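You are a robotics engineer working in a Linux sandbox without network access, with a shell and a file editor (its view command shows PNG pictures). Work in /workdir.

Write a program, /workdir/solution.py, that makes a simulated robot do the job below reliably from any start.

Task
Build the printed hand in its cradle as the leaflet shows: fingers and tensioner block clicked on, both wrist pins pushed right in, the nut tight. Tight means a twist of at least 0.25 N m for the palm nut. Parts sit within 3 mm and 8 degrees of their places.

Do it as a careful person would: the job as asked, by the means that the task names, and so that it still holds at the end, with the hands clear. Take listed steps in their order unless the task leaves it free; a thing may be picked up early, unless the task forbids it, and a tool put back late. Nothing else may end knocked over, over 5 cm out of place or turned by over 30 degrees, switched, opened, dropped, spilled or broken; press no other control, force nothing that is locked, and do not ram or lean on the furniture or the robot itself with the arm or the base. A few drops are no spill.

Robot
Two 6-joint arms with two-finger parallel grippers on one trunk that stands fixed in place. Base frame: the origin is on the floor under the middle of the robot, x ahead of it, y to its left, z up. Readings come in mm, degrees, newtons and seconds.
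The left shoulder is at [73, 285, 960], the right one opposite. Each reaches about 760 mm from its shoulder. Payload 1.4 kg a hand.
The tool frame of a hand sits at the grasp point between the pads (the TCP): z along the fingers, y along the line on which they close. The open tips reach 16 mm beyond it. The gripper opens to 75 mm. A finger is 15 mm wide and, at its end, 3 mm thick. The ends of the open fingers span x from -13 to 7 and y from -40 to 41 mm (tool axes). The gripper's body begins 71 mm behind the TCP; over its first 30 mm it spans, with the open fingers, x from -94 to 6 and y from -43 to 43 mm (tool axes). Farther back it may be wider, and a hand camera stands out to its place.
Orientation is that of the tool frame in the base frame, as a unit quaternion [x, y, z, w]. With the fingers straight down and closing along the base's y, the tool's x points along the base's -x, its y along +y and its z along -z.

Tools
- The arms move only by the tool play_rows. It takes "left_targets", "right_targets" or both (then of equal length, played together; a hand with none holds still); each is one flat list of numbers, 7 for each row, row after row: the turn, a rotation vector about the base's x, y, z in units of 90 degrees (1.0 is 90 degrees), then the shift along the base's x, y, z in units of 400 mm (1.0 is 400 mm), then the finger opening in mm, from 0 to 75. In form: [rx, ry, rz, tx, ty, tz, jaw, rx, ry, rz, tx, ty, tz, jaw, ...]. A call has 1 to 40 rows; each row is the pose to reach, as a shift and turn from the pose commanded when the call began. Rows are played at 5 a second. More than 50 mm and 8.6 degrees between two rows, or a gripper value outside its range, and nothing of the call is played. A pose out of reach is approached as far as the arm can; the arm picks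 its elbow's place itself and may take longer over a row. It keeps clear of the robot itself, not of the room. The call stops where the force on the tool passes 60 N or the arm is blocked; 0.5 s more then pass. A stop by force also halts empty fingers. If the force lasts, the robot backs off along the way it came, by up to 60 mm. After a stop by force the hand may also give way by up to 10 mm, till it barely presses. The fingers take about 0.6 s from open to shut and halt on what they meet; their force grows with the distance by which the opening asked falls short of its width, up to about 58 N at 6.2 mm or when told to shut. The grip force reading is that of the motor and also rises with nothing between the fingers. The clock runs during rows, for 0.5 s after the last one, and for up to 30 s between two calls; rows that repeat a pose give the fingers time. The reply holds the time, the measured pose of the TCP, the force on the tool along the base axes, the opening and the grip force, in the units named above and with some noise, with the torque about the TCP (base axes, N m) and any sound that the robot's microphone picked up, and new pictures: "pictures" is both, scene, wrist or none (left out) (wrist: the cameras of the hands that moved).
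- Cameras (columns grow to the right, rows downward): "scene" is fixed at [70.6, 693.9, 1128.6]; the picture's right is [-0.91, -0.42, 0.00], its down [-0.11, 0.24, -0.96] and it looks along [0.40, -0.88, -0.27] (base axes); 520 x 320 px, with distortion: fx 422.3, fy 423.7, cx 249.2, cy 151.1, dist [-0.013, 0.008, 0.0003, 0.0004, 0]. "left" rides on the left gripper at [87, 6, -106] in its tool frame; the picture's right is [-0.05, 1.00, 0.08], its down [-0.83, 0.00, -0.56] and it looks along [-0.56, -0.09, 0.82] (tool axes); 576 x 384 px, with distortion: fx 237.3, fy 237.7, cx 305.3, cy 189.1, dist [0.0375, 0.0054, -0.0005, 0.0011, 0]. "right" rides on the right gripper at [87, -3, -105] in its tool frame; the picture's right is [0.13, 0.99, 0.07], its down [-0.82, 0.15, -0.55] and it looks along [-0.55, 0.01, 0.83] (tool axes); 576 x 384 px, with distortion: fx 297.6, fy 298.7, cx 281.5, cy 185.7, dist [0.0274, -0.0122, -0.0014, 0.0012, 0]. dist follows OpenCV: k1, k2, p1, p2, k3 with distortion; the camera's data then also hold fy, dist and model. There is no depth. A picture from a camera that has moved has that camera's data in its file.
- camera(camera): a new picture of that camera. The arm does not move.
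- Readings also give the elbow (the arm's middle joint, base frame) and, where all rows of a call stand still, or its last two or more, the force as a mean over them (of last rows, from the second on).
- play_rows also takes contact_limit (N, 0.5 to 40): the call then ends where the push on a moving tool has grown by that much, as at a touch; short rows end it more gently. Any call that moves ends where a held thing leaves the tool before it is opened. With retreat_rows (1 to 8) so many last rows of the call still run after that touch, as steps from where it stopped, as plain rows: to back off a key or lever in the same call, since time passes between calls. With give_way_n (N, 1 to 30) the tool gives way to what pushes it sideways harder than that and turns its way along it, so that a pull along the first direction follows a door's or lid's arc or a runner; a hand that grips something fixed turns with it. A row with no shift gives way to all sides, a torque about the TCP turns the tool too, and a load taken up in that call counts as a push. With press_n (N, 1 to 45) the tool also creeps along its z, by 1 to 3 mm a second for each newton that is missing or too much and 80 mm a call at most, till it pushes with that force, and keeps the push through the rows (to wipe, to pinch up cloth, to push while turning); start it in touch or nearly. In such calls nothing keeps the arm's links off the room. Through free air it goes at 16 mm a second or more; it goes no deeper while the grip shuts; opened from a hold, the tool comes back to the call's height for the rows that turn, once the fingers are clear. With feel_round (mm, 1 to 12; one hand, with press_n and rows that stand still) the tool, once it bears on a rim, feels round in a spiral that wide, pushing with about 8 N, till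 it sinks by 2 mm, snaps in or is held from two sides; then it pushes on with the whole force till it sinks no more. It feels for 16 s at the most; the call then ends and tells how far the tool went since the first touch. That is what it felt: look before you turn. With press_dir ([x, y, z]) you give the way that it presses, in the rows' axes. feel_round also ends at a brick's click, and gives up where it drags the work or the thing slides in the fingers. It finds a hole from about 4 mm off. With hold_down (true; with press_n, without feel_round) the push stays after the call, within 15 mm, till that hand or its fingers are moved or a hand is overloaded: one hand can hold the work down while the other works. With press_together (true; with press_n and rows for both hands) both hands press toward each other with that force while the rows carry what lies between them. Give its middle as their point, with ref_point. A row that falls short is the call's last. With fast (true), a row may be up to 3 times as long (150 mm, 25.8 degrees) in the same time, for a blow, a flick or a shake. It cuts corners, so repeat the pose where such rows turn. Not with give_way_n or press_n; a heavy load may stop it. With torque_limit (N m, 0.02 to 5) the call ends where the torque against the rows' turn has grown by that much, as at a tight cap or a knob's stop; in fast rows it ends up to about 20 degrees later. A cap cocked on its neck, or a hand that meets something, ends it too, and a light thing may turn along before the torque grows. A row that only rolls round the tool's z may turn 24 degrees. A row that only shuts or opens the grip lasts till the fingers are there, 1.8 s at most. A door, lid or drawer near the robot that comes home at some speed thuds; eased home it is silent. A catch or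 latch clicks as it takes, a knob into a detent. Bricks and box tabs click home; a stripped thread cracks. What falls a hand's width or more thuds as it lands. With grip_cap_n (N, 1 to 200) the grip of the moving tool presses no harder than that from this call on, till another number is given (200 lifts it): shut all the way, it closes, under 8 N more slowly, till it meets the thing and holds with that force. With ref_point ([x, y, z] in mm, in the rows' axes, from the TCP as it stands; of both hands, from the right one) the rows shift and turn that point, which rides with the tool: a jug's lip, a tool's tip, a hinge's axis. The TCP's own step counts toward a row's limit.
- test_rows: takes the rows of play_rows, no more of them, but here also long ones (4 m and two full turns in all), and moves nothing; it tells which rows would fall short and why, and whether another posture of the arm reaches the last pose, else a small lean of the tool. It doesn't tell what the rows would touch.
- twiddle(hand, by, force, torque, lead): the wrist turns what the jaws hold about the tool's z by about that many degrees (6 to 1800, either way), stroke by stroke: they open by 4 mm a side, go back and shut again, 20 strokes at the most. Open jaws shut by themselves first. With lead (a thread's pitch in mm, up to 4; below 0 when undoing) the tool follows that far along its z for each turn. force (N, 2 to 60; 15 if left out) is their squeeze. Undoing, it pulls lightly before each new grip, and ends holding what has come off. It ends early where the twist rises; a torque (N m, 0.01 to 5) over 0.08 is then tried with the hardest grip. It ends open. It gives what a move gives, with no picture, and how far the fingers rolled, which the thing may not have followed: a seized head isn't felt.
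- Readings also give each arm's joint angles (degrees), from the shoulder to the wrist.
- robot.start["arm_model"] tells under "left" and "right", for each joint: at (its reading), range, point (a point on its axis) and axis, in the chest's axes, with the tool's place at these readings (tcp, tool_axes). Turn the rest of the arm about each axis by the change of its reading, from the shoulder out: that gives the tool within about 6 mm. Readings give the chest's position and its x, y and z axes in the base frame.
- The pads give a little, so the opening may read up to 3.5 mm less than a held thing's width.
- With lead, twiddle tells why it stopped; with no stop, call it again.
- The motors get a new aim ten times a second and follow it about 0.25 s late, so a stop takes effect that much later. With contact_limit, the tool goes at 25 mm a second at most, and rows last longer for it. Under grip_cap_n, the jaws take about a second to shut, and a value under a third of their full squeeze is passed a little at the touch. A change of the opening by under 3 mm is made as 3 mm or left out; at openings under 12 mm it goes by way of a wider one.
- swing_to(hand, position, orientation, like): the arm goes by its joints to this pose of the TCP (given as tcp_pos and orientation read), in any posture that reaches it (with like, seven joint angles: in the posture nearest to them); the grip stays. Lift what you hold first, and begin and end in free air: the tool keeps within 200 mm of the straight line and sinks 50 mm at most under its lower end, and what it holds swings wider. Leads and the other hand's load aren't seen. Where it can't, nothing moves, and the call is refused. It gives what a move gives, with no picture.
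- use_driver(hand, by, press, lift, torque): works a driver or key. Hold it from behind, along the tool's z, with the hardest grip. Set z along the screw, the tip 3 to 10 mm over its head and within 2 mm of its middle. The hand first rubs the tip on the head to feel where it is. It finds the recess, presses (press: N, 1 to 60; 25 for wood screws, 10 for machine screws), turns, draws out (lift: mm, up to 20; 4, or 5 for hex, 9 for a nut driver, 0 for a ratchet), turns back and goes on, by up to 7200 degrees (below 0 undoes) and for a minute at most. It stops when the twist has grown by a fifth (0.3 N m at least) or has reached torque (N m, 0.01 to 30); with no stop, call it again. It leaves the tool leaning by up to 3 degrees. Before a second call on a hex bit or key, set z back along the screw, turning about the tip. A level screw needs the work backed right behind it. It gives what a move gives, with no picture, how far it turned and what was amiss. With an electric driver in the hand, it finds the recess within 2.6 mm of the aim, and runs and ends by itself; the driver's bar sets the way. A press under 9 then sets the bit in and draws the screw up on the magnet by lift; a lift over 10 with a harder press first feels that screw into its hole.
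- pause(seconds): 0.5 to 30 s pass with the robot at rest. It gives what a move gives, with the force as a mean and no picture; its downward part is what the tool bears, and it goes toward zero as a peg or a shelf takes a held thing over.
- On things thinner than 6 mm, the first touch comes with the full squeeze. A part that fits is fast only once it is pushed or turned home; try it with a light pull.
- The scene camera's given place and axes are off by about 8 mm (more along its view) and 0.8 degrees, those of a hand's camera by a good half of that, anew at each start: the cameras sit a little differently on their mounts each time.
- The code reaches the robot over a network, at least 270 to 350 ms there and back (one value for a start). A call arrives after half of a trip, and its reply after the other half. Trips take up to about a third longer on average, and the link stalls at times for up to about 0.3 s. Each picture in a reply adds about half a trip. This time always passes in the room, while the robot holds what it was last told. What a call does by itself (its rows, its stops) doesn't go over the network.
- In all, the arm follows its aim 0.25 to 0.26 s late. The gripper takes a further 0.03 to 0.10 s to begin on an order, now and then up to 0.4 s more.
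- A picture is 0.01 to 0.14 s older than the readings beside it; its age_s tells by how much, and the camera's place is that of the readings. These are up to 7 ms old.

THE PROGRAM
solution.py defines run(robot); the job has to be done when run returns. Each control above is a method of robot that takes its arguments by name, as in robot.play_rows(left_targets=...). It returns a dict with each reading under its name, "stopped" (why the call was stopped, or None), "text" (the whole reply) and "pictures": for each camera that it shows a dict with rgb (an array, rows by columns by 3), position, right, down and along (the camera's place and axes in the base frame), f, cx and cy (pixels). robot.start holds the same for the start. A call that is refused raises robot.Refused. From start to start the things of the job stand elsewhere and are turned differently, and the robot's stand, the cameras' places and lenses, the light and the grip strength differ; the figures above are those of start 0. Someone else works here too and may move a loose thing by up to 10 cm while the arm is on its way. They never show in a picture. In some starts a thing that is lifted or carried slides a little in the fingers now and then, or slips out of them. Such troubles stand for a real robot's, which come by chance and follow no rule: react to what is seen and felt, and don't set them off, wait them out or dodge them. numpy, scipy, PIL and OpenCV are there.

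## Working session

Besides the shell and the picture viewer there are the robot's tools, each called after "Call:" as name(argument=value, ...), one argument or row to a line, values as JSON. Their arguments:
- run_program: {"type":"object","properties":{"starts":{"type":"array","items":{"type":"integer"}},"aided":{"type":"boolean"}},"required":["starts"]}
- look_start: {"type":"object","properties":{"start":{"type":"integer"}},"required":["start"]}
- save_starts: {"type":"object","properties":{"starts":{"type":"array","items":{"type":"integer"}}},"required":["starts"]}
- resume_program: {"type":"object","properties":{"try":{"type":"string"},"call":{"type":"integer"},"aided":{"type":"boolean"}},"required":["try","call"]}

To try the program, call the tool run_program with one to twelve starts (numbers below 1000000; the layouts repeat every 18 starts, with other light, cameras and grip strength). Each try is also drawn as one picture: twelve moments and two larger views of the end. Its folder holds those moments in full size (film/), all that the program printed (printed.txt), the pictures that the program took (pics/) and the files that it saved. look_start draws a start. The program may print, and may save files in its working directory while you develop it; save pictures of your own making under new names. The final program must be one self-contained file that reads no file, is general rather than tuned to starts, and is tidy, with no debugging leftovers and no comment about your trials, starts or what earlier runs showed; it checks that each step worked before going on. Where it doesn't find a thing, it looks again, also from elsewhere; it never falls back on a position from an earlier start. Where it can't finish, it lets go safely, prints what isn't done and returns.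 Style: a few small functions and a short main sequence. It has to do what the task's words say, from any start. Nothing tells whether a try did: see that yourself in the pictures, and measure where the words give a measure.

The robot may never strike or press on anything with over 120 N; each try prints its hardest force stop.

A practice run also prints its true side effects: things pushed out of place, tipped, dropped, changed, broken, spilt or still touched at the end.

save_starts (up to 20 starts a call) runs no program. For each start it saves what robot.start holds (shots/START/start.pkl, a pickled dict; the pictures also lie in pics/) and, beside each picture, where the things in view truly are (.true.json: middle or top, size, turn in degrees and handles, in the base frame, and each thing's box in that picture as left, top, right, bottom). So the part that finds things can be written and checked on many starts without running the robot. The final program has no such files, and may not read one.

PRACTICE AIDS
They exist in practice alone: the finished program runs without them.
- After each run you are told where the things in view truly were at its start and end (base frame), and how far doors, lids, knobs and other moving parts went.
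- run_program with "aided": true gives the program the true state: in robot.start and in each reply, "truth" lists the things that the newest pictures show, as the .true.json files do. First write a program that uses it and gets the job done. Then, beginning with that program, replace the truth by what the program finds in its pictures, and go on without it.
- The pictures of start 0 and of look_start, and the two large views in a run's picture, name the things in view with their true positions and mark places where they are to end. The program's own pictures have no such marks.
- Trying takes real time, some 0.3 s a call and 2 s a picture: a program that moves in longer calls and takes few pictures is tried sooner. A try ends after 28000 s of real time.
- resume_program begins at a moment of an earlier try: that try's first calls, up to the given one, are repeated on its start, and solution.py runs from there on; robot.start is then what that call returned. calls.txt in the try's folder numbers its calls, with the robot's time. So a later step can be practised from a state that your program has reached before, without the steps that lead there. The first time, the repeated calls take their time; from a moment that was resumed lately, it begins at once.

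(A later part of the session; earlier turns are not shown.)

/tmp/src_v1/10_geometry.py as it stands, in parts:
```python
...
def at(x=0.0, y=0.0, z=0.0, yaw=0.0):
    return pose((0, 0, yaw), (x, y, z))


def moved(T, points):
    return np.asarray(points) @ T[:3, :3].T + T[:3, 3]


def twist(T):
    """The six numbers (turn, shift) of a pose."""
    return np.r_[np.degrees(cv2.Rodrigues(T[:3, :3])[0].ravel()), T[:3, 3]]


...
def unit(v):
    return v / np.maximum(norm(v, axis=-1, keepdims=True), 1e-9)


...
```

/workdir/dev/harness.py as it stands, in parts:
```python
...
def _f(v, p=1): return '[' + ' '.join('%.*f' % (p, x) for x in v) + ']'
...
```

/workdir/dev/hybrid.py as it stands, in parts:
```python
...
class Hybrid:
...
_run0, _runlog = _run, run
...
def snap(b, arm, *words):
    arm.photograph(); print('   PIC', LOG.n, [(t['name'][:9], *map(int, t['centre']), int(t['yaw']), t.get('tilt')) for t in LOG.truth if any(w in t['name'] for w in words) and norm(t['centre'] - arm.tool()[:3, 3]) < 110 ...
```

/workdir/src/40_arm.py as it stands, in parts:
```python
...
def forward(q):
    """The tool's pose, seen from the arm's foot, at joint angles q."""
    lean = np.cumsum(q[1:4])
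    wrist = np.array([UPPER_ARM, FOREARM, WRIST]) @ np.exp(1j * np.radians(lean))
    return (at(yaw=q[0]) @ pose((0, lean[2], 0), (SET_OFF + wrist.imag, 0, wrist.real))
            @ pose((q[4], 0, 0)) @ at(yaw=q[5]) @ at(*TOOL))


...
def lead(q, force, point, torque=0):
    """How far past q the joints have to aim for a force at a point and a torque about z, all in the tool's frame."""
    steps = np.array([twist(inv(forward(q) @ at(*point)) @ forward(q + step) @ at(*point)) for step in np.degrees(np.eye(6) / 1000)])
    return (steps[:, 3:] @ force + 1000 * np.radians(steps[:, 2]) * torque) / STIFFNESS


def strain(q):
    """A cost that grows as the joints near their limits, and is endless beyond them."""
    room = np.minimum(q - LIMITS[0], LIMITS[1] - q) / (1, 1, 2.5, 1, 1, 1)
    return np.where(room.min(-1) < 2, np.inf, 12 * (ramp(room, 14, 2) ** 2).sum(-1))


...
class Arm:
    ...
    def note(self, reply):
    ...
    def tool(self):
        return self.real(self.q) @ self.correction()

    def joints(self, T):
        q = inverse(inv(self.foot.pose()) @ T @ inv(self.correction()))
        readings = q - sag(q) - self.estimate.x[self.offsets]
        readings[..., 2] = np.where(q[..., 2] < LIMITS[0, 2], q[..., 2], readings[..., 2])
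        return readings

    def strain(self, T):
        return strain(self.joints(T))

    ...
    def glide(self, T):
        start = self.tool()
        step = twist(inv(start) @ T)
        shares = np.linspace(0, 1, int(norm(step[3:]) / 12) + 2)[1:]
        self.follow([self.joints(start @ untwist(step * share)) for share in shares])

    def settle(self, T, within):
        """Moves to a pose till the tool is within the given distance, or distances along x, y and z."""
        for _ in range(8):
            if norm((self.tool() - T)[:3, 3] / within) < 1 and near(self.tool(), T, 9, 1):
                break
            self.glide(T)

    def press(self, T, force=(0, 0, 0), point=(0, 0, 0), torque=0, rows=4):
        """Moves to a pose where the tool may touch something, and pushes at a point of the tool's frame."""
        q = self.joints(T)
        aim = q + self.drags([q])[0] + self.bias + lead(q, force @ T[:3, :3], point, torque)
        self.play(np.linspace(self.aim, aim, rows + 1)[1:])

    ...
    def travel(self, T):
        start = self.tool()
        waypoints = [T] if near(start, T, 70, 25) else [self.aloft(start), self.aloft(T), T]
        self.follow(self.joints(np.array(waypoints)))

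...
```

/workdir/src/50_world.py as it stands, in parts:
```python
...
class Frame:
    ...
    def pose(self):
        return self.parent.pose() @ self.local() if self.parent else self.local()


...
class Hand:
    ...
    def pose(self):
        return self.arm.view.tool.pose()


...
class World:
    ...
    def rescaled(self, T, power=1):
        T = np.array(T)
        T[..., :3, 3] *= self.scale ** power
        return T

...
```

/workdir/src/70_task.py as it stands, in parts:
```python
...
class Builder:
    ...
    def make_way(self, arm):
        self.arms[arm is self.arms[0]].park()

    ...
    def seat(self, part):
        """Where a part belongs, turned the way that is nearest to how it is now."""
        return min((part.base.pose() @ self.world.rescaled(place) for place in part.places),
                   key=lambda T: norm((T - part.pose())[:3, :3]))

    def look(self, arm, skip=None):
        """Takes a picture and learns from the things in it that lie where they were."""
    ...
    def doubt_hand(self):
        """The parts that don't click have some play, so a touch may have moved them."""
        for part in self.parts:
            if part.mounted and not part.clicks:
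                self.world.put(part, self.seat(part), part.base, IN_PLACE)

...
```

```bash
cd /workdir && cat src/30_picture.py src/50_world.py
```

```text
# ---------------------------------------------------------------- pictures

class Picture:
    """A camera picture without its lens distortion, as brightness and two colour differences."""

    def __init__(self, data):
        self.K = np.array([[data['f'], 0, data['cx']], [0, data.get('fy', data['f']), data['cy']], [0, 0, 1]])
        self.size = np.array(data['rgb'].shape[1::-1])
        grid = cv2.initUndistortRectifyMap(self.K, np.array(data.get('dist', np.zeros(5)), float), None, self.K,
                                           tuple(self.size), cv2.CV_32FC2)[0]
        self.rgb = cv2.remap(np.float32(data['rgb']), grid, None, cv2.INTER_CUBIC,
                             borderMode=cv2.BORDER_REPLICATE).clip(0, 255)
        self.free = ((grid > 3) & (grid < self.size - 4)).all(2)
        self.tones = cv2.GaussianBlur(self.rgb, (0, 0), 0.6) @ np.float32([[0.3, 0.59, 0.11], [0.7, -0.59, -0.11],
                                                                          [-0.24, -0.47, 0.71]]).T

    def pixels(self, points):
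        return (points / np.maximum(points[..., 2:], 1)) @ self.K[:2].T

    def rays(self, pixels):
        return np.insert(np.asarray(pixels, float), 2, 1, axis=-1) @ inv(self.K).T

    def shows(self, pixels):
        column, row = np.moveaxis(np.clip(np.rint(pixels), 0, self.size - 1).astype(int), -1, 0)
        return self.free[row, column] & (pixels > 1).all(-1) & (pixels < self.size - 2).all(-1)

    def slopes(self, pixels, across, reach):
        """Edge strength at half-pixel steps across the given places."""
        steps = np.arange(-2 * reach - 2, 2 * reach + 3) / 2
        along = across[:, ::-1] * (1, -1)
        lines = pixels[:, None] + steps[:, None] * across[:, None]
        profile = sum(cv2.remap(self.tones, np.float32(lines + side * along[:, None]), None, cv2.INTER_CUBIC,
                                borderMode=cv2.BORDER_REPLICATE) for side in (-1.2, 0, 1.2)) / 3
        return steps[1:-1], norm(profile[:, 2:] - profile[:, :-2], axis=2) / np.sqrt(profile[:, 1:-1, 0] / 100 + 0.2)

    def nearest_edges(self, pixels, across, reach):
        """Offset to the likeliest edge across each place, and how clear it is (0 to 1)."""
        steps, slope = self.slopes(pixels, across, reach)
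        before, middle, after = slope[:, :-2], slope[:, 1:-1], slope[:, 2:]
        clear = np.where((middle >= before) & (middle > after), middle ** 2 / (middle ** 2 + 25), 0)
        best = np.arange(len(pixels)), (clear * middle ** 0.3 * np.exp(-(steps[1:-1] / reach) ** 2)).argmax(1)
        bend = np.minimum(before[best] - 2 * middle[best] + after[best], -1e-6)
        return steps[1:-1][best[1]] + np.clip(0.25 * (before[best] - after[best]) / bend, -0.5, 0.5), clear[best]

    def outline(self, shape, T, index):
        """Pixels of a shape's edge points at pose T, and the directions across them."""
        points = moved(T, shape.points[index])
        pixels = self.pixels(points)
        along = unit(self.pixels(points + 0.1 * shape.tangents[index] @ T[:3, :3].T) - pixels)
        return points, pixels, along[:, ::-1] * (1, -1)

    @functools.lru_cache(maxsize=40)
    def grain(self, blur):
        """The doubled direction of the edges at each pixel, longer where they are clear."""
        dx, dy = (cv2.Sobel(self.tones, -1, *order) / 8 for order in ((1, 0), (0, 1)))
        power = (dx * dx + dy * dy).sum(2) + 16 * (self.tones[..., 0] / 100 + 0.2)
        grain = np.dstack([(dx * dx - dy * dy).sum(2), 2 * (dx * dy).sum(2)]) * (self.free / power)[..., None]
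        return cv2.GaussianBlur(grain, (0, 0), blur)

    def agreement(self, shape, poses, index, blur):
        """How well the given edge points lie on edges of like direction, for many poses."""
        grain = self.grain(blur)
        ends = np.float32(np.insert([shape.points[index], shape.points[index] + shape.tangents[index]], 3, 1, axis=2))
        scores = []
        for batch in np.array_split(np.float32(self.K @ np.asarray(poses)[:, :3]), len(poses) // 2000 + 1):
            start, end = (p[..., :2] / np.maximum(p[..., 2:], 1) for p in (e @ batch.transpose(0, 2, 1) for e in ends))
            u, v = np.moveaxis(unit(end - start), 2, 0)
            found = cv2.remap(grain, np.ascontiguousarray(start), None, cv2.INTER_LINEAR)
            scores.append((found[..., 0] * (v * v - u * u) - found[..., 1] * 2 * u * v).mean(1))
        return np.concatenate(scores)

    def unexplained(self, shape, T, centre, count=72):
        """How much of the picture around a point a shaded drawing of the shape at pose T leaves unexplained."""
        step = 2.3 * shape.radius / centre[2] * self.K[0, 0] / count
        pixels = self.pixels(centre) + step * (np.dstack(np.meshgrid(range(count), range(count))) - count / 2)
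        paints, facing = shape.looks(inv(T)[:3, 3], moved(inv(T), 2 * centre[2] * self.rays(pixels.reshape(-1, 2))))
        drawing = np.float32(np.c_[paints.any(1), paints, facing, facing ** 2]).reshape(count, count, -1)
        shade = cv2.GaussianBlur(drawing[..., 0], (0, 0), count / 16)
        ground = np.dstack([1 + 0 * shade, pixels / 100, shade, *np.gradient(shade)]) * (1 - drawing[..., :1])
        shown = self.shows(pixels)
        layers = cv2.GaussianBlur(np.dstack([drawing, ground]), (0, 0), 1 / step)[shown]
        tones = cv2.remap(self.tones, np.float32(pixels), None, cv2.INTER_LINEAR)[shown]
        return norm(tones - layers @ np.linalg.lstsq(layers, tones, rcond=1e-4)[0])

    def fit(self, shape, guess, index, spread):
        """The pose that lays the given edge points on the picture's edges, and the weight of its six numbers."""
        T, prior = guess, np.diag(np.array(spread, float) ** -2)
        for reach in (4, 3, 3, 2, 2, 2, 1.5, 1.5):
            points, pixels, across = self.outline(shape, T, index)
            offset, clear = self.nearest_edges(pixels, across, reach)
            pull = across * np.diag(self.K)[:2] / points[:, 2:]
            pull = np.c_[pull, -(pull * points[:, :2]).sum(1) / points[:, 2]] @ T[:3, :3]
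            slopes = np.c_[np.radians(np.cross(shape.points[index], pull)), pull]
            noise = 0.35 * reach
            weight = 0.25 * clear * shape.share[index] * self.shows(pixels) / (noise + offset ** 2 / noise) ** 2
            firmness = slopes.T * weight @ slopes
            step = np.linalg.solve(firmness + prior, slopes.T * weight @ offset - prior @ twist(inv(guess) @ T))
            T = T @ untwist(1.3 * step)
        return T, firmness


# ---------------------------------------------------------------- what has been seen

HUES = {'purple': (265, 35), 'red': (357, 16), 'orange': (21, 14), 'yellow': (47, 16), 'green': (125, 55),
        'blue': (222, 25), 'pink': (335, 20), 'brass': (43, 18)}
ON_TABLE, IN_PLACE = (0.5, 0.5, 30, 50, 50, 0.3), (0.4, 0.4, 1.5, 1.5, 1, 0.4)
GRIPPED, SLIPPED = (2, 3, 2, 1, 0.7, 1), (3, 15, 3, 6, 1, 6)
FIRM, LOOSE = (4, 4, 5, 5, 5, 5), (6, 6, 10, 20, 20, 20)


class Estimate:
    """Robust least squares over everything seen so far."""

    def __init__(self):
        self.x, self.spread, self.facts = np.zeros(0), np.zeros(0), []

    def unknowns(self, *spread):
        self.x, self.spread = np.r_[self.x, np.zeros(len(spread))], np.r_[self.spread, spread]
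        return np.arange(len(self.x))[-len(spread):]

    def learn(self, index, misfit):
        """Notes that misfit(), six numbers that depend on the given unknowns, should vanish."""
        now, slopes = misfit(), np.zeros((6, len(index)))
        for column, i in enumerate(index):
            self.x[i] += 0.01
            slopes[:, column] = (misfit() - now) / 0.01
            self.x[i] -= 0.01
        self.facts.append((slopes.ravel(), np.tile(index, 6), [len(index)] * 6, now - slopes @ self.x[index]))

    def solve(self):
        slopes, columns, counts, base = map(np.concatenate, zip(*self.facts))
        slopes = sparse.csr_matrix((slopes, columns, np.r_[0, np.cumsum(counts)]), (len(base), len(self.x)))
        for tolerance in (1000, 100, 20, 20):
            misfit = ((base + slopes @ self.x).reshape(-1, 6) ** 2).sum(1)
            weighted = slopes.T @ sparse.diags(np.repeat(1 / (1 + misfit / tolerance), 6))
            self.x = spsolve((weighted @ slopes + sparse.diags(self.spread ** -2)).tocsc(), -weighted @ base)


class Frame:
    """A pose that hangs on another one, with six unknown corrections about a pivot."""

    def __init__(self, estimate, parent, base, spread, pivot=None):
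        self.estimate, self.parent, self.base, self.own = estimate, parent, base, estimate.unknowns(*spread)
        self.pivot = base if pivot is None else at(*pivot)
        self.beyond = inv(self.pivot) @ base

    def unknowns(self):
        return np.r_[self.parent.unknowns(), self.own] if self.parent else self.own

    def local(self):
        return self.pivot @ untwist(self.estimate.x[self.own]) @ self.beyond

    def pose(self):
        return self.parent.pose() @ self.local() if self.parent else self.local()


class Posture:
    """Where an arm's tool truly is at given joint readings."""

    def __init__(self, arm, q):
        self.unknowns, self.pose = arm.unknowns, functools.partial(arm.real, q)


class Hand:
    """An arm's tool as it stood for its latest picture: what a held thing hangs on."""

    def __init__(self, arm):
        self.arm = arm

    def unknowns(self):
        return self.arm.view.tool.unknowns()

    def pose(self):
        return self.arm.view.tool.pose()


class View(Picture):
    """A picture of a hand camera, with the gripper blanked out and its grey used to balance the colours."""

    def __init__(self, arm, data, opening):
        super().__init__(data)
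        self.arm = arm
        q = inverse(inv(arm.foot.base) @ camera_pose(data) @ inv(arm.bracket.base))
        self.tool = Frame(arm.estimate, Posture(arm, q), np.eye(4), (0.15, 0.15, 0.15, 0.6, 0.6, 0.6))
        gripper = np.zeros(self.free.shape, np.uint8)
        for corners, _ in jaw_solids(arm.side, opening) + [(box(-94, 2, -48, 48, -110, -70), 'own')]:
            cv2.fillConvexPoly(gripper, cv2.convexHull(np.int32(self.pixels(moved(inv(arm.bracket.pose()), corners)))), 1)
        self.free &= cv2.dilate(gripper, np.ones((7, 7))) == 0
        grey = np.median(unit(self.rgb[gripper > 0] + 2), axis=0)
        self.hsv = cv2.cvtColor(cv2.GaussianBlur(np.float32(self.rgb / grey), (0, 0), 0.8), cv2.COLOR_RGB2HSV)
        self.hsv[..., 2] /= np.median(self.hsv[self.free, 2])

    def camera(self):
        return self.tool.pose() @ self.arm.bracket.pose()

    def likeness(self, colour, pixels):
        """How much the given pixels look like a colour, from 0 to 1."""
        column, row = np.moveaxis(np.clip(np.rint(pixels), 0, self.size - 1).astype(int), -1, 0)
        hue, saturation, value = np.moveaxis(self.hsv[row, column], -1, 0)
        if colour == 'black':
            return ramp(value, 1.0, 0.4) * ramp(saturation * value, 0.3, 0.1)
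        if colour == 'white':
            return ramp(value, 0.5, 1.2) * ramp(saturation, 0.35, 0.08)
        if colour == 'grey':
            return ramp(saturation, 0.35, 0.15)
        middle, width = HUES[colour]
        return np.exp(-(((hue - middle + 180) % 360 - 180) / width) ** 2) * ramp(saturation, 0.1, 0.8 if 0 < middle < 60 else 0.6)


class Thing:
    def __init__(self, name, colour, solids, spacing=1.2):
        self.name, self.colour, self.shape, self.frame = name, colour, Shape(solids, spacing), None
        self.rests = [at(z=-self.shape.corners[:, 2].min())]
        self.least_score = {'white': 0.38, 'black': 0.27, 'brass': 0.27}.get(colour, 0.19)

    def unknowns(self):
        return self.frame.unknowns()

    def pose(self):
        return self.frame.pose()


class Sighting:
    """A thing fitted into one view. Its pose is the camera's view of it, in the kit's units."""

    def __init__(self, view, thing, guess, index, spread=LOOSE):
        self.view, self.thing, shape = view, thing, thing.shape
        self.pose, self.firmness = view.fit(shape, guess, index, spread)
        self.edges = view.agreement(shape, [self.pose], index, 0.3)[0]
        pixels = view.pixels(moved(self.pose, shape.skin))
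        shown = view.shows(pixels) & ~shape.hides(inv(self.pose)[:3, 3], shape.skin)
        matches = [view.likeness(colour, pixels[shown & (shape.skin_paints == paint)])
                   for paint, colour in (('own', thing.colour), ('black', 'black'))]
        self.colours = min([match.mean() for match in matches if len(match) > 4], default=0)
        self.score = self.edges * np.sqrt(self.colours)


class World:
    def __init__(self, things):
        self.estimate, self.things = Estimate(), things
        self.table = Frame(self.estimate, None, at(400, 0, 742), (0.01, 0.01, 0.01, 0.01, 0.01, 12))
        self.size = self.estimate.unknowns(6)

    @property
    def scale(self):
        return 0.95 + self.estimate.x[self.size[0]] / 100

    @property
    def level(self):
        return self.table.pose()[2, 3]

    def rescaled(self, T, power=1):
        T = np.array(T)
        T[..., :3, 3] *= self.scale ** power
        return T

    def seen_from(self, view, T):
        return self.rescaled(inv(view.camera()) @ T, -1)

    def middle(self, thing):
        return moved(thing.pose(), thing.shape.middle * self.scale)

    def hidden(self, view, points, skip=None, margin=-0.3):
        """Which points lie behind a thing whose place is known."""
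        hidden, eye = np.zeros(len(points), bool), view.camera()[:3, 3]
        rays = unit(points - eye)
        for thing in self.things:
            if thing.frame and thing is not skip:
                close = ~hidden & (norm(np.cross(rays, self.middle(thing) - eye), axis=1) < thing.shape.radius + 5)
                if close.any():
                    inward = inv(thing.pose())
                    hidden[close] = thing.shape.hides(moved(inward, eye) / self.scale,
                                                     moved(inward, points[close]) / self.scale, margin)
        return hidden

    def open_edges(self, view, thing, seen):
        """The edge points of a thing that a view shows, and their share of those that face it."""
        index = thing.shape.edges(inv(seen)[:3, 3])
        points = moved(seen, thing.shape.points[index])
        shown = view.shows(view.pixels(points)) & (points[:, 2] > 20)
        shown[shown] = ~self.hidden(view, moved(view.camera(), points[shown] * self.scale), thing)
        return index[shown], shown.sum() / max(len(index), 1)

    def accept(self, sighting):
        view, frame = sighting.view, sighting.thing.frame
        ray = sighting.pose[:3, :3].T @ moved(sighting.pose, sighting.thing.shape.middle)
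        doubt = inv(sighting.firmness + np.eye(6) * 1e-4) + np.diag([12 / sighting.thing.shape.radius] * 3 + [0.25] * 3) ** 2
        doubt[3:, 3:] += np.outer(ray, ray) * (0.6 / sighting.thing.shape.radius) ** 2
        weight = np.linalg.cholesky(inv(doubt)).T
        index = np.unique(np.r_[view.tool.unknowns(), view.arm.bracket.own, frame.unknowns(), self.size])
        self.estimate.learn(index, lambda: weight @ twist(inv(sighting.pose) @ self.seen_from(view, frame.pose())))

    def put(self, thing, T, parent, spread, pivot=None):
        """Hangs a thing on a parent at about pose T. The spread is meant along the parent's axes."""
        local = inv(parent.pose()) @ T
        thing.frame = Frame(self.estimate, parent, local, spread, local[:3, 3] if pivot is None else pivot)

    def track(self, view, thing, doubt=3, least=0.35, spread=LOOSE):
        """The thing as a view shows it within doubt of where it is expected; None if too little of it is in sight."""
        seen = self.seen_from(view, thing.pose())
        middle = moved(seen, thing.shape.middle)
        if middle[2] < 0.45 * norm(middle) - thing.shape.radius or norm(middle) > 400 + 3 * thing.shape.radius:
            return None
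        index, share = self.open_edges(view, thing, seen)
        if share >= least:
            steps = around(doubt, max(norm(middle) / 220, doubt / 20))
            poses = shifted(seen, steps, steps)
            seen = poses[view.agreement(thing.shape, poses, index[::len(index) // 200 + 1], 1.2).argmax()]
            index, share = self.open_edges(view, thing, seen)
        return Sighting(view, thing, seen, index, spread) if share >= least else None

    def spots(self, views, thing, centre, reach):
        """Places on the table where the views show a patch of a thing's colour, the clearest first."""
        x, y = np.meshgrid(around(reach[0], 3), around(reach[1], 3))
        points = moved(centre, np.dstack([x, y, 0 * x]))
        points[..., 2] = self.level + 0.6 * np.ptp(thing.shape.corners[:, 2])
        window = np.ones((int(thing.shape.radius / 3) * 2 + 3,) * 2)
        total, weights = np.zeros(x.shape), np.full(x.shape, 0.1)
        for view in views:
            seen = moved(inv(view.camera()), points)
            pixels, distance = view.pixels(seen), norm(seen, axis=2)
            shown = view.shows(pixels) & (seen[..., 2] > 20) & (distance < 500 + 2 * thing.shape.radius)
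            like = np.ones(x.shape, np.float32)
            like[shown] = view.likeness(thing.colour, pixels[shown])
            weight = shown * (300 / distance) ** 2
            total += weight * cv2.morphologyEx(like, cv2.MORPH_TOPHAT, window)
            weights += weight
        like = np.subtract(*[cv2.GaussianBlur(total / weights, (0, 0), thing.shape.radius / k) for k in (10, 3)])
        peaks = (like == cv2.dilate(like, window)) & (like > 0.03)
        return points[peaks][np.argsort(-like[peaks])]

    def witnesses(self, views, thing, spot):
        """The views that show a spot and what lies around it, the nearest first."""
        ring = spot + prism(np.vstack([circle(0, 0, k * thing.shape.radius, 6) for k in (0.3, 0.7)]), 0, 0)
        shares = [(view.shows(view.pixels(moved(inv(view.camera()), ring))) & ~self.hidden(view, ring, thing, 1)).mean()
                  for view in views]
        ranked = [(norm(view.camera()[:3, 3] - spot) / share ** 2, view) for view, share in zip(views, shares) if share > 0.7]
        return [view for distance, view in sorted(ranked, key=lambda pair: pair[0]) if distance < 550 + 3 * thing.shape.radius]

    def examine(self, view, thing, spot, rests):
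        """The best sighting of a thing that lies near a spot."""
        shape, sightings = thing.shape, []
        steps = around(4 + shape.radius / 4, max(norm(spot - view.camera()[:3, 3]) / 160, shape.radius / 20))
        for rest in rests:
            lying, scores, guesses = self.rescaled(at(*-moved(rest, shape.middle)[:2]) @ rest), [], []
            for yaw in range(0, 360, 10):
                poses = self.seen_from(view, shifted(at(*spot[:2], self.level, yaw) @ lying, steps, steps))
                agreement = view.agreement(shape, poses, shape.edges(inv(poses[len(poses) // 2])[:3, 3], 200), 1.2)
                scores.append(agreement.max())
                guesses.append(poses[agreement.argmax()])
            peaks = scores * (scores >= np.maximum(np.roll(scores, 1), np.roll(scores, -1)))
            sightings += [Sighting(view, thing, guesses[i], shape.edges(inv(guesses[i])[:3, 3], 600))
                          for i in np.argsort(-peaks)[:3]]
        best = max(sightings, key=lambda sighting: sighting.score)
        return min((sighting for sighting in sightings if sighting is best or sighting.score > 0.7 * best.score),
                   key=lambda sighting: view.unexplained(shape, sighting.pose, moved(best.pose, shape.middle)))

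    def find(self, thing, views, centre, reach, rests):
        """Looks for a thing within reach (x, y) of a pose on the table. Tells whether it was found."""
        best, tried = (thing.least_score, None, []), 0
        for spot in self.spots(views, thing, centre, reach)[:80]:
            witnesses = self.witnesses(views, thing, spot)[:4] if tried < 8 else []
            tried += bool(witnesses)
            for view in witnesses[:2]:
                self.put(thing, self.grounded(self.examine(view, thing, spot, rests), rests), self.table, ON_TABLE)
                sightings = list(filter(None, (self.track(view, thing, 4, 0.6, FIRM) for view in witnesses)))
                score = sum(sighting.score for sighting in sightings) / (len(sightings) + 0.2)
                best = max(best, (score, thing.frame, sightings), key=lambda trial: trial[0])
        thing.score, thing.frame, sightings = best
        for sighting in sightings:
            self.accept(sighting)
        self.estimate.solve()
        return bool(sightings)

    def grounded(self, sighting, rests):
        """The pose on the table that looks most like a sighting."""
        camera, middle = sighting.view.camera(), sighting.thing.shape.middle * self.scale
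        T = camera @ self.rescaled(sighting.pose)
        rest = self.rescaled(max(rests, key=lambda rest: rest[2, :3] @ T[2, :3]))
        ray, middle = moved(T, middle) - camera[:3, 3], moved(rest, middle)
        spot = camera[:3, 3] + ray * (self.level + middle[2] - camera[2, 3]) / ray[2]
        return at(*spot, yaw_of(T @ inv(rest))) @ at(*-middle) @ rest

    def calibrate(self, views, things):
        """Learns the arms' errors, the table's height and the kit's size from parts that several views show."""
        sightings, known = [], len(self.estimate.facts)
        for thing in things:
            found = [self.examine(view, thing, spot, thing.rests[:1]) for view in views
                     for spot in self.spots([view], thing, at(450, -100), (330, 800))[:2] if self.witnesses([view], thing, spot)]
            best = max(found, key=lambda sighting: sighting.score, default=None)
            if best and best.score > 0.25:
                self.put(thing, self.grounded(best, thing.rests[:1]), self.table, ON_TABLE)
                sightings += [sighting for sighting in found if sighting.score > 0.6 * best.score
                              and near(self.grounded(sighting, thing.rests[:1]), thing.pose(), 80, 20)]
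        for _ in range(3):
            del self.estimate.facts[known:]
            for sighting in sightings:
                self.accept(sighting)
            self.estimate.solve()

    def find_fixture(self, thing, views, centre, reach, exact=True):
        """Finds a large thing by its outline, within reach (x, y, turn) of a pose on the table."""
        for step, blur in ((8, 4), (2, 1.2)):
            poses = np.vstack([shifted(centre @ at(yaw=yaw), around(reach[0], step), around(reach[1], step))
                               for yaw in around(reach[2], step / 2)])
            scores = 0
            for view in views:
                seen = self.seen_from(view, poses @ self.rescaled(thing.rests[0]))
                index = thing.shape.edges(inv(seen[len(seen) // 2])[:3, 3], 150)
                scores += view.agreement(thing.shape, seen, index, blur)
            centre, reach = poses[scores.argmax()], (12, 12, 6)
        self.put(thing, centre @ self.rescaled(thing.rests[0]), self.table, (0.1, 0.1, 10, 30, 30, 1))
        sightings = [sighting for view in views if (sighting := self.track(view, thing, 3, 0.25)) and sighting.edges > 0.2]
        for sighting in sightings if exact else []:
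            self.accept(sighting)
        self.estimate.solve()
        return len(sightings) > 1
```

```bash
cd /workdir && cat dev/harness.py dev/hybrid.py dev/x_click.py dev/build.sh dev/brief.sh dev/calls.py dev/stock.py dev/ed.py dev/replay.py
```

```text
# ================= development harness
import pickle, sys, time, traceback, zlib
np.set_printoptions(suppress=True, precision=1, linewidth=200)
_run = run; ONLY = None
def _f(v, p=1): return '[' + ' '.join('%.*f' % (p, x) for x in v) + ']'
class Logged:
    def __init__(s, robot):
        s.r, s.start, s.Refused, s.n, s.truth = robot, robot.start, robot.Refused, 0, None
        s.f = None if getattr(robot, 'replay', 0) == 1 else open('log.pkl', 'wb'); s.put('start', {}, robot.start)
    def put(s, name, kw, r):
        if s.f: pickle.dump(zlib.compress(pickle.dumps((name, kw, r)), 1), s.f); s.f.flush()
    def __getattr__(s, name):
        def call(**kw):
            r = getattr(s.r, name)(**kw); s.n += 1; s.put(name, kw, r); s.last = r
            if r.get('truth') and r.get('pictures'): s.truth = r['truth']
            extra = [l for l in r['text'].split('\n') if not l.startswith(('t:', 'left_', 'right_', 'chest', 'left joints', 'right joints', 'picture', 'truth', 'stops so'))] if name != 'camera' else []
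            o = {k: v for k, v in kw.items() if 'targets' not in k and k != 'press_dir'}
            if extra:
                h = kw.get('hand') or ('left' if 'left_targets' in kw else 'right')
                print(f'    #{s.n} {name} F={r.get(h + "_ft_force")} w={r.get(h + "_opening")}', ' | '.join(extra)[:300])
            return r
        return call
def _wrap(owner, name, after):
    f = getattr(owner, name) if owner else globals()[name]
    def g(*a, **k):
        out = f(*a, **k); after(out, *a); return out
    setattr(owner, name, g) if owner else globals().__setitem__(name, g)
def _truth(w, p):
    if not LOG.truth or not p.frame: return ''
    m = w.middle(p); t = min(LOG.truth, key=lambda t: norm(np.array(t['centre']) - m) + 30 * (p.name.split()[-1] not in t['name']))
    return f"| true {_f(np.array(t['centre']) - m)} {t['yaw']:.0f} {t.get('tilt')}" if p.name.split()[-1] in t['name'] else ''
def _pose(T): return _f(np.r_[T[:3, 3], yaw_of(T), np.degrees(np.arccos(np.clip(T[2, 2], -1, 1)))], 0)
def _plan(out, w, arms, p, c):
    g, relay = out
    print(f'#{LOG.n} t={time.process_time():.0f} PLAN {p.name} at', _pose(p.pose()), *([g.arm.side, 'cost %.0f w %.0f' % (g.cost, g.width), 'lean %.0f' % np.degrees(np.arcsin(-(p.pose() @ g.hold)[2, 0])), g.slack if any(g.slack) else ''] if g else ['NONE']), '' if relay is None else f'relay {_pose(relay)}')
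_wrap(None, 'plan', _plan)
_wrap(World, 'find', lambda out, w, t, views, *a: len(views) < 18 and print(f'  #{LOG.n} find {t.name} {len(views)}v {t.score:.2f}', _pose(t.pose()) if out else 'NOT FOUND', _truth(w, t)))
def _track(out, w, v, t, *a):
    t.seen = out
    if out:
        a, b = moved(out.pose, t.shape.middle), moved(w.seen_from(v, t.pose()), t.shape.middle)
        t.news = 'e=%.2f c=%.2f lat %.1f ray %.1f rot %.1f' % (out.edges, out.colours, norm(np.cross(a, unit(b))), norm(a) - norm(b), norm(twist(inv(out.pose) @ w.seen_from(v, t.pose()))[:3]))
    else: t.news = 'unseen'
_wrap(World, 'track', _track)
_wrap(Builder, 'confirm', lambda out, b, arm, p: print(f'  #{LOG.n} confirm {out} {p.news}', _truth(b.world, p)))
_wrap(Builder, 'inspect_hold', lambda out, b, arm, p, *a: print(f'  #{LOG.n} hold w={arm.opening} {p.news}', _f(twist(p.frame.local() @ b.dbg.hold)), _truth(b.world, p)))
def _off(b, p): return _f(twist(inv(b.seat(p)) @ p.pose()))
_wrap(Builder, 'lower', lambda out, b, arm, p, *a: print(f'  #{LOG.n} LOWER {p.name}', _off(b, p), 'base', _off(b, p.base) if p.base is not b.cradle else ''))
_wrap(Builder, 'mount', lambda out, b, p, *a: print(f'  #{LOG.n} RESULT {p.name} {p.news}', _off(b, p), _truth(b.world, p)))
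_wrap(Builder, 'take_stock', lambda out, b: print('STOCK scale %.3f level %.1f' % (b.world.scale, b.world.level), _pose(b.cradle.pose()), _pose(b.world.things[-1].pose()), ' '.join('%.2f' % p.score if p.frame else 'NO:' + p.name for p in b.parts)))
_pick = Builder.pick
def _pick2(b, p, g): b.dbg = g; globals()['B'] = b; return _pick(b, p, g)
Builder.pick = _pick2
def run(robot):
    global LOG
    LOG = Logged(robot); out = sys.stdout
    if LOG.f: sys.stdout = open('log.txt', 'w', buffering=1)
    try: _run(LOG)
    except Exception: traceback.print_exc(file=sys.stdout)
    finally: sys.stdout = out

class Stop(BaseException): pass
class Hybrid:
    def __init__(s, robot, name, last):
        s.robot, s.Refused, s.f, s.n, s.last, s.live = robot, robot.Refused, open(f'/workdir/runs/{name}/log.pkl', 'rb'), 0, last, False
        s.start = s.next()[2]
    def next(s): return pickle.loads(zlib.decompress(pickle.load(s.f)))
    def __getattr__(s, name):
        def call(**kw):
            if s.live: return getattr(s.robot, name)(**kw)
            s.n += 1
            if s.n > s.last: s.live = True; raise Stop()
            nm, k, r = s.next(); assert nm == name
            return r
        return call
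_run0, _runlog = _run, run
def _run(robot):
    try: _run0(robot)
    except Stop: print('LIVE'); experiment(B)
def run(robot): _runlog(Hybrid(robot, *RESUME))
def snap(b, arm, *words):
    arm.photograph(); print('   PIC', LOG.n, [(t['name'][:9], *map(int, t['centre']), int(t['yaw']), t.get('tilt')) for t in LOG.truth if any(w in t['name'] for w in words) and norm(t['centre'] - arm.tool()[:3, 3]) < 110])

ONLY=('palm','orange','cover','nut','cuff','pin','block')
def run(robot):
    p = robot.start['truth']; left = [t for t in p if 'printed' in t['name']][0]['centre']
    _runlog(Hybrid(robot, *(('015_start25', 95) if left[1] > 0 else ('015_start18', 124) if left[0] > 450 else ('015_start26', 133))))
def experiment(b):
    part = b.parts[3]; arm = b.dbg.arm; w = b.world
    seat = b.seat(part); arm.grip(0)
    for x in (22, 13):
        T = leaning(seat @ at(x, 0, 18.1 * w.scale), 12)
        arm.settle(at(z=12) @ T, (1, 1, 3)); arm.settle(at(z=6) @ T, (1, 1, 2))
        for F in (0, 4, 8, 12, 16, 20, 25, 30, 35, 40, 45, 50, 55):
            arm.press(at(z=2) @ T, -F * Z, FINGERTIP)
            arm.photograph()
            print(x, F, _f(moved(inv(seat) @ arm.tool(), FINGERTIP)), _f(arm.force, 0), arm.sounds, [(*map(int, t['centre']), int(t['yaw']), t.get('tilt')) for t in LOG.truth if t['name'] in ('printed palm', 'finger link') and t['centre'][2] > w.level + 20])
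            if arm.sounds: break
        arm.press(at(z=2) @ T, rows=16); arm.press(at(z=14) @ T)
        if arm.sounds: break
#!/bin/bash
cd /workdir; cat src/[0-9]*.py > solution.py
for f in "$@"; do if [ $f = dev ]; then cat dev/harness.py >> solution.py; else cat $f >> solution.py; fi; done
python3 -m py_compile solution.py
#!/bin/bash
# one line per part
grep -E "PLAN|TROUBLE|RESULT|heard|twiddle|stopped|out of reach|LOWER|Error|find" runs/$1/log.txt | awk '/PLAN/{p=$4" "$5; if(p==l) {printf " +"; next}; l=p; printf "\n%s %s:",$1,p; next} {sub(/LOWER [a-z ]+/,"L"); sub(/RESULT [a-z ]+=/,"R e="); sub(/ base.*/,""); sub(/play_rows /,""); sub(/c=.*rot [0-9.]+/,""); sub(/\| true.*/,""); gsub(/ +/," "); printf "%s;",$0}' | cut -c1-${2:-600}; echo
# python3 dev/calls.py RUN first last [words]: z/force per move, truth of things whose name has one of the words per picture
import pickle,zlib,sys,numpy as np
name,a,b=sys.argv[1],int(sys.argv[2]),int(sys.argv[3]); words=sys.argv[4:]
f=open(f'/workdir/runs/{name}/log.pkl','rb'); n=0; tcp=np.zeros(3)
while n<=b:
    try: z=pickle.load(f)
    except EOFError: break
    if n>=a:
        nm,kw,r=pickle.loads(zlib.decompress(z))
        if nm=='camera': print(f'\n{n} PIC',r.get('heard',''),[(t['name'][:9],*map(int,t['centre']),int(t['yaw']),t.get('tilt')) for t in r.get('truth',[]) if any(w in t['name'] for w in words) and np.linalg.norm(t['centre']-tcp)<110])
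        else:
            h=kw.get('hand') or ('left' if 'left_targets' in kw else 'right'); tcp=np.array(r[h+'_tcp_pos'])
            print(f"{n}:z{tcp[2]:.1f} F{r[h+'_ft_force'][2]:.0f} w{r[h+'_opening']:.0f}{r.get('heard','')}",end=' ')
    n+=1
# offline: rebuild a Builder from data/stock{S}.p (no pictures)
import sys,pickle,json
exec(compile(open('solution.py').read(),'solution.py','exec'))
def load(s):
    global LOG
    L=pickle.load(open(f'runs/007_start{s}/log.pkl','rb'))
    class LOG: start=L[0]; n=0; truth=None
    b=Builder(LOG); w=b.world; D=pickle.load(open(f'data/stock{s}.p','rb'))
    w.estimate.x[:]=D['x'][:len(w.estimate.x)]
    w.things.append(Thing('leaflet','white',[(prism([(0,0),(155,277),(155,0)],-218,218,1)/w.scale,'own')],6))
    for t,T in zip(w.things,D['poses']):
        if T is not None: w.put(t,T,w.table,ON_TABLE)
    return b,w
def why(b,p,only=True):
  w=b.world
  for T in (b.cradle.pose()@w.rescaled(p.places[0]),p.pose()):
    for g in grasps(w,b.arms,p,T):
      if g.mounts or not only:
        P=tool_pose(g,T)
        if g.arm.strain(P)<1e9: print(g.arm.side,round(g.cost,1),g.arm.joints(P).round(),g.arm.strain(P).round(1),round(clearance(w,g.arm,P,g.width+4,p,T),1),round(clearance(w,g.arm,P,g.width+12,p,T),1),twist(g.hold)[3:],g.hold[:3,0].round(2))
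    print()
def built(b,n):
    w=b.world
    for p in b.parts[:n]: w.put(p,b.cradle.pose()@w.rescaled(p.places[0]),b.cradle.frame,IN_PLACE)
def edit(path,*pairs):
    path='/workdir/'+path; s=open(path).read()
    for old,new in pairs:
        if isinstance(old,tuple):
            a=s.index(old[0]); b=s.index(old[1],a) if old[1] else len(s); s=s[:a]+new+s[b:]
        else:
            assert s.count(old)==1,(path,old,s.count(old)); s=s.replace(old,new)
    open(path,'w').write(s)
# offline replay of a logged run with the current solution.py (dev build). b=replay('008_start18', 38) stops before call 39.
import sys,pickle,json,zlib
exec(compile(open('/workdir/solution.py').read(),'solution.py','exec'))
class Stop(BaseException): pass
def records(name):
    f=open(f'/workdir/runs/{name}/log.pkl','rb')
    while True:
        try: yield pickle.loads(zlib.decompress(pickle.load(f)))
        except EOFError: return
class Replay:
    replay=1
    class Refused(Exception): pass
    def __init__(s,name,last): s.it=records(name); s.start=next(s.it)[2]; s.n=0; s.last=last
    def __getattr__(s,name):
        def call(**kw):
            s.n+=1
            if s.n>s.last: raise Stop()
            try: nm,k,r=next(s.it)
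            except StopIteration: raise Stop()
            if nm!=name: print('DIVERGED at',s.n,name,nm); raise Stop()
            return r
        return call
_init=Builder.__init__
def _init2(b,r): globals()['B']=b; _init(b,r)
Builder.__init__=_init2
def replay(name,last=10**9):
    try: run(Replay(name,last))
    except Stop: pass
    return B
def overlay(w,view,things=None,k=2,crop=None,poses=None):
    im=cv2.resize(view.rgb.astype(np.uint8),None,fx=k,fy=k,interpolation=cv2.INTER_CUBIC)
    for t in things or w.things:
        if t.frame:
            seen=w.seen_from(view,t.pose()); idx,_=w.open_edges(view,t,seen)
            for u,v in (view.pixels(moved(seen,t.shape.points[idx]))+.5)*k-.5: im[min(int(round(v)),im.shape[0]-1),min(int(round(u)),im.shape[1]-1)]=(0,255,255)
    return im if crop is None else im[crop[1]*k:crop[3]*k,crop[0]*k:crop[2]*k]
def show(ims,cols=2,out='/workdir/v/a.png'):
    ims=list(ims); h=max(i.shape[0] for i in ims); w=max(i.shape[1] for i in ims)
    S=np.zeros((h*((len(ims)+cols-1)//cols),w*min(cols,len(ims)),3),np.uint8)
    for i,im in enumerate(ims): S[i//cols*h:i//cols*h+im.shape[0],i%cols*w:i%cols*w+im.shape[1]]=im
    cv2.imwrite(out,S[...,::-1])
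```

```bash
cd /workdir && cat > dev/x_bridge.py <<'EOF'

ONLY=('palm','orange','cover','nut','cuff','pin','block')
def run(robot):
    p = robot.start['truth']; left = [t for t in p if 'printed' in t['name']][0]['centre']
    _runlog(Hybrid(robot, *(('015_start25', 95) if left[1] > 0 else ('015_start18', 124) if left[0] > 450 else ('015_start26', 133))))
def bridges(world, arms, spot, anchors):
    for anchor, arm, side, lean in itertools.product(anchors, arms, (1, -1), range(-18, 49, 6)):
        line = anchor - spot[:3, 3]
        behind = -line @ spot[:3, 0]
        if behind > 30 and norm(line) < 77 and lean:
            T = at(*spot[:3, 3] + line / 2)
            T[:3, 0], T[:3, 1] = unit(np.cross(side * line, -Z)), unit(side * line)
            T[:3, 2] = np.cross(T[:3, 0], T[:3, 1])
            T = T @ pose((0, -lean, 0)) @ at(-5.7 if lean > 0 else 6.4, 0, -14.2)
            q = arm.joints(T)
            if strain(q) < np.inf:
                ahead = lead(q, -30 * behind / (behind - 17) * T[2, :3], moved(inv(T), spot[:3, 3] + line / 3))
                yield strain(q) + strain(q + ahead) + norm(ahead) / 3 + 400 / behind + (lean / 20) ** 2, arm, T, line, lean, ahead
def experiment(b):
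    part = b.parts[3]; w = b.world
    spot = b.seat(part) @ w.rescaled(at(24, 0, 18.1))
    anchors = [moved(b.parts[0].pose(), w.scale * np.array([46, y, 20.7])) for y in range(-40, 41, 10)]
    cost, arm, T, line, lean, ahead = min(bridges(w, b.arms, spot, anchors), key=cost_of)
    print('BRIDGE', cost, arm.side, line, lean, ahead, arm.joints(T))
    b.make_way(arm); arm.sounds = ''
    arm.jaw = norm(line) - 2.7
    arm.travel(at(z=35) @ T); b.doubt_hand(); b.look(arm)
    new = b.seat(part) @ w.rescaled(at(24, 0, 18.1)); T = new @ inv(spot) @ T; spot = new
    arm.settle(at(z=8) @ T, (1, 1, 3)); snap(b, arm, 'palm', 'link')
    for F, s in itertools.product((8, 16, 24, 32, 40, 50, 60), (0.6, 0.35, 0.1)):
        arm.press(T, -F * Z, moved(inv(T), spot[:3, 3] + line * s))
        print(F, s, _f(twist(inv(T) @ arm.tool())), _f(arm.force, 0), _f(arm.torque, 2), arm.sounds, end='')
        snap(b, arm, 'palm', 'link')
        if arm.sounds: break
    arm.press(T, rows=12); arm.glide(at(z=40) @ T); snap(b, arm, 'palm', 'link')
    print('before swing', _f(arm.aim - arm.q - arm.drag), _f(arm.bias))
    P = arm.foot.base @ forward(arm.q); q = arm.q
    arm.note(b.robot.swing_to(hand=arm.side, position=P[:3, 3].tolist(), orientation=Rotation.from_matrix(P[:3, :3]).as_quat().tolist()))
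    arm.aim = q
    print('after swing', _f(arm.aim - arm.q))
    for dz in (60, 40, 60):
        arm.glide(at(z=dz) @ T); print(_f(twist(inv(at(z=dz) @ T) @ arm.tool())), _f(arm.bias))
EOF
dev/build.sh dev dev/hybrid.py dev/x_bridge.py
```

```text
(no output)
```

Call:
resume_program(
  try="015_start18",
  call=124,
  aided=true,
)

```text
start 18: the program ran to its end; ended at 318 s after 52 calls; force stops 0; side effects: none; picture: runs/018_start18/film.png
truly, at the start (base frame, mm): printed palm middle [301.0, -70.0, 761.0], turned -76.0 degrees; tendon bar middle [381.0, -658.0, 750.0], turned -165.0 degrees; palm cover middle [454.0, -21.0, 747.0], turned -97.0 degrees; forearm cuff middle [618.0, 162.0, 769.0], turned -154.0 degrees; wrist pin middle [435.0, -423.0, 751.0], turned 164.0 degrees; wrist pin middle [496.0, -397.0, 751.0], turned -48.0 degrees; thumb link middle [323.0, 97.0, 751.0], turned 57.0 degrees; thumb tip middle [618.0, -189.0, 751.0], turned 121.0 degrees; finger link middle [539.0, -462.0, 751.0], turned -23.0 degrees; finger tip middle [487.0, 114.0, 751.0], turned 56.0 degrees; finger link middle [416.0, -121.0, 751.0], turned 94.0 degrees; finger tip middle [477.0, -737.0, 751.0], turned -156.0 degrees; finger link middle [306.0, -442.0, 751.0], turned 136.0 degrees; finger tip middle [282.0, -330.0, 751.0], turned 168.0 degrees; finger link middle [616.0, -106.0, 751.0], turned 17.0 degrees; finger tip middle [565.0, 11.0, 751.0], turned -27.0 degrees
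truly, at the end (base frame, mm): printed palm middle [486.0, -256.0, 782.0], turned -83.0 degrees; tendon bar middle [381.0, -658.0, 750.0], turned -165.0 degrees; palm cover middle [454.0, -21.0, 747.0], turned -97.0 degrees; forearm cuff middle [618.0, 162.0, 769.0], turned -154.0 degrees; wrist pin middle [435.0, -423.0, 751.0], turned 164.0 degrees; wrist pin middle [496.0, -397.0, 751.0], turned -48.0 degrees; thumb link middle [323.0, 97.0, 751.0], turned 57.0 degrees; thumb tip middle [618.0, -189.0, 751.0], turned 121.0 degrees; finger link middle [539.0, -462.0, 751.0], turned -23.0 degrees; finger tip middle [487.0, 114.0, 751.0], turned 56.0 degrees; finger link middle [560.0, -243.0, 772.0], turned -83.0 degrees; finger tip middle [477.0, -737.0, 751.0], turned -156.0 degrees; finger link middle [306.0, -442.0, 751.0], turned 136.0 degrees; finger tip middle [282.0, -330.0, 751.0], turned 168.0 degrees; finger link middle [616.0, -106.0, 751.0], turned 17.0 degrees; finger tip middle [565.0, 11.0, 751.0], turned -27.0 degrees
```

```bash
cd /workdir; sed -n '/LIVE/,$p' runs/018_start18/log.txt | cut -c1-220
```

```text
LIVE
BRIDGE 12.828155168346242 right [-47.8 -58.9   2. ] 12 [-0.8 14.   7.4  1.7  3.1 -0.3] [ 4.4 51.  57.3 60.3 11.9 38.4]
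   PIC 133 [('printed p', 486, -255, 782, -84, 0), ('finger li', 560, -243, 774, -84, 0)]
8 0.6 [0.1 0.1 -0.1 0.8 0.1 0.6] [-5 0 10] [0.08 0.12 -0.02]    PIC 135 [('printed p', 486, -255, 782, -84, 0), ('finger li', 560, -243, 774, -84, 0)]
8 0.35 [0.1 0.0 -0.1 0.1 -0.2 -0.3] [2 0 8] [0.04 0.08 -0.01]    PIC 137 [('printed p', 486, -255, 782, -84, 0), ('finger li', 560, -243, 774, -84, 0)]
8 0.1 [0.2 -0.0 0.1 -0.6 -1.2 0.1] [3 1 9] [0.04 0.10 -0.02]    PIC 139 [('printed p', 486, -255, 782, -84, 0), ('finger li', 560, -243, 774, -84, 0)]
16 0.6 [-0.0 0.1 0.1 0.5 -1.0 1.9] [-2 0 15] [-0.09 0.26 -0.02]    PIC 141 [('printed p', 486, -255, 782, -84, 0), ('finger li', 560, -243, 774, -84, 0)]
16 0.35 [0.2 0.1 0.0 0.3 -1.5 1.7] [-2 1 14] [0.04 0.18 -0.03]    PIC 143 [('printed p', 486, -255, 782, -84, 0), ('finger li', 560, -243, 773, -84, 0)]
16 0.1 [0.7 0.0 -0.2 0.4 -2.2 2.1] [-2 0 14] [0.18 0.09 0.02]    PIC 145 [('printed p', 487, -255, 783, -84, 0), ('finger li', 560, -243, 773, -84, 0)]
24 0.6 [0.2 0.5 0.0 1.0 -0.8 3.5] [-1 -0 21] [-0.02 0.23 0.04]    PIC 147 [('printed p', 486, -255, 782, -84, 0), ('finger li', 560, -243, 773, -84, 0)]
24 0.35 [0.4 0.2 0.0 0.6 -2.1 3.8] [-2 2 21] [-0.08 0.26 -0.03]    PIC 149 [('printed p', 486, -255, 782, -84, 0), ('finger li', 560, -243, 773, -84, 0)]
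24 0.1 [0.9 0.1 -0.2 1.2 -2.5 3.7] [0 1 21] [0.27 0.07 0.07]    PIC 151 [('printed p', 486, -255, 783, -84, 0), ('finger li', 560, -243, 773, -84, 0)]
32 0.6 [0.3 0.7 0.0 3.0 -1.9 6.4] [2 0 28] [-0.19 0.51 0.00]    PIC 153 [('printed p', 486, -255, 782, -84, 0), ('finger li', 560, -243, 773, -84, 0)]
32 0.35 [0.9 0.7 -0.2 2.9 -2.9 6.4] [0 2 27] [0.10 0.29 0.03]    PIC 155 [('printed p', 486, -255, 782, -84, 0), ('finger li', 560, -243, 773, -84, 0)]
32 0.1 [1.4 0.6 -0.3 4.1 -4.0 7.3] [4 2 28] [0.36 0.08 -0.07]    PIC 157 [('printed p', 486, -255, 783, -84, 0), ('finger li', 560, -243, 773, -84, 0)]
40 0.6 [0.7 1.0 -0.0 5.6 -3.1 12.2] [3 2 33] [-0.36 0.65 0.02]    PIC 159 [('printed p', 486, -255, 782, -84, 0), ('finger li', 560, -243, 773, -84, 0)]
40 0.35 [1.4 1.3 -0.2 5.7 -4.2 12.5] [4 2 32] [0.09 0.29 -0.03]    PIC 161 [('printed p', 486, -255, 782, -84, 0), ('finger li', 560, -243, 773, -84, 0)]
40 0.1 [1.9 1.1 -0.5 6.8 -5.8 12.8] [3 3 33] [0.44 0.03 -0.03]    PIC 163 [('printed p', 486, -255, 783, -84, 0), ('finger li', 560, -243, 773, -83, 1)]
50 0.6 [0.8 1.3 -0.0 6.9 -3.2 14.8] [-2 1 42] [-0.37 0.70 -0.01]    PIC 165 [('printed p', 486, -255, 782, -84, 0), ('finger li', 560, -244, 773, -84, 0)]
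50 0.35 [1.5 1.1 -0.3 6.6 -4.5 14.9] [4 3 41] [0.19 0.27 -0.01]    PIC 167 [('printed p', 486, -255, 783, -84, 0), ('finger li', 560, -244, 773, -84, 0)]
    #168 play_rows F=[4.5, 3.2, 43.1] w=74.8 heard: snap
50 0.1 [2.5 1.2 -0.7 8.0 -5.8 15.5] [4 3 43] [0.70 -0.04 -0.03] snap   PIC 169 [('printed p', 486, -256, 782, -83, 0), ('finger li', 560, -243, 772, -84, 0)]
   PIC 172 [('printed p', 486, -256, 782, -83, 0), ('finger li', 560, -243, 772, -83, 0)]
before swing [-0.2 -0.2 0.3 -0.6 -0.1 0.3] [-0.1 -0.0 0.1 -0.5 -0.0 0.1]
after swing [-0.1 -0.1 0.2 0.1 -0.1 -0.0]
[0.3 0.2 0.0 -0.3 0.1 3.5] [-0.1 -0.5 0.4 -0.5 -0.1 0.1]
[-0.4 -0.3 0.2 -1.3 0.8 1.7] [0.1 -0.4 0.2 -0.0 0.0 0.0]
[-0.0 0.4 0.2 0.7 0.1 2.0] [0.2 -0.7 0.4 -0.1 0.4 -0.1]
```

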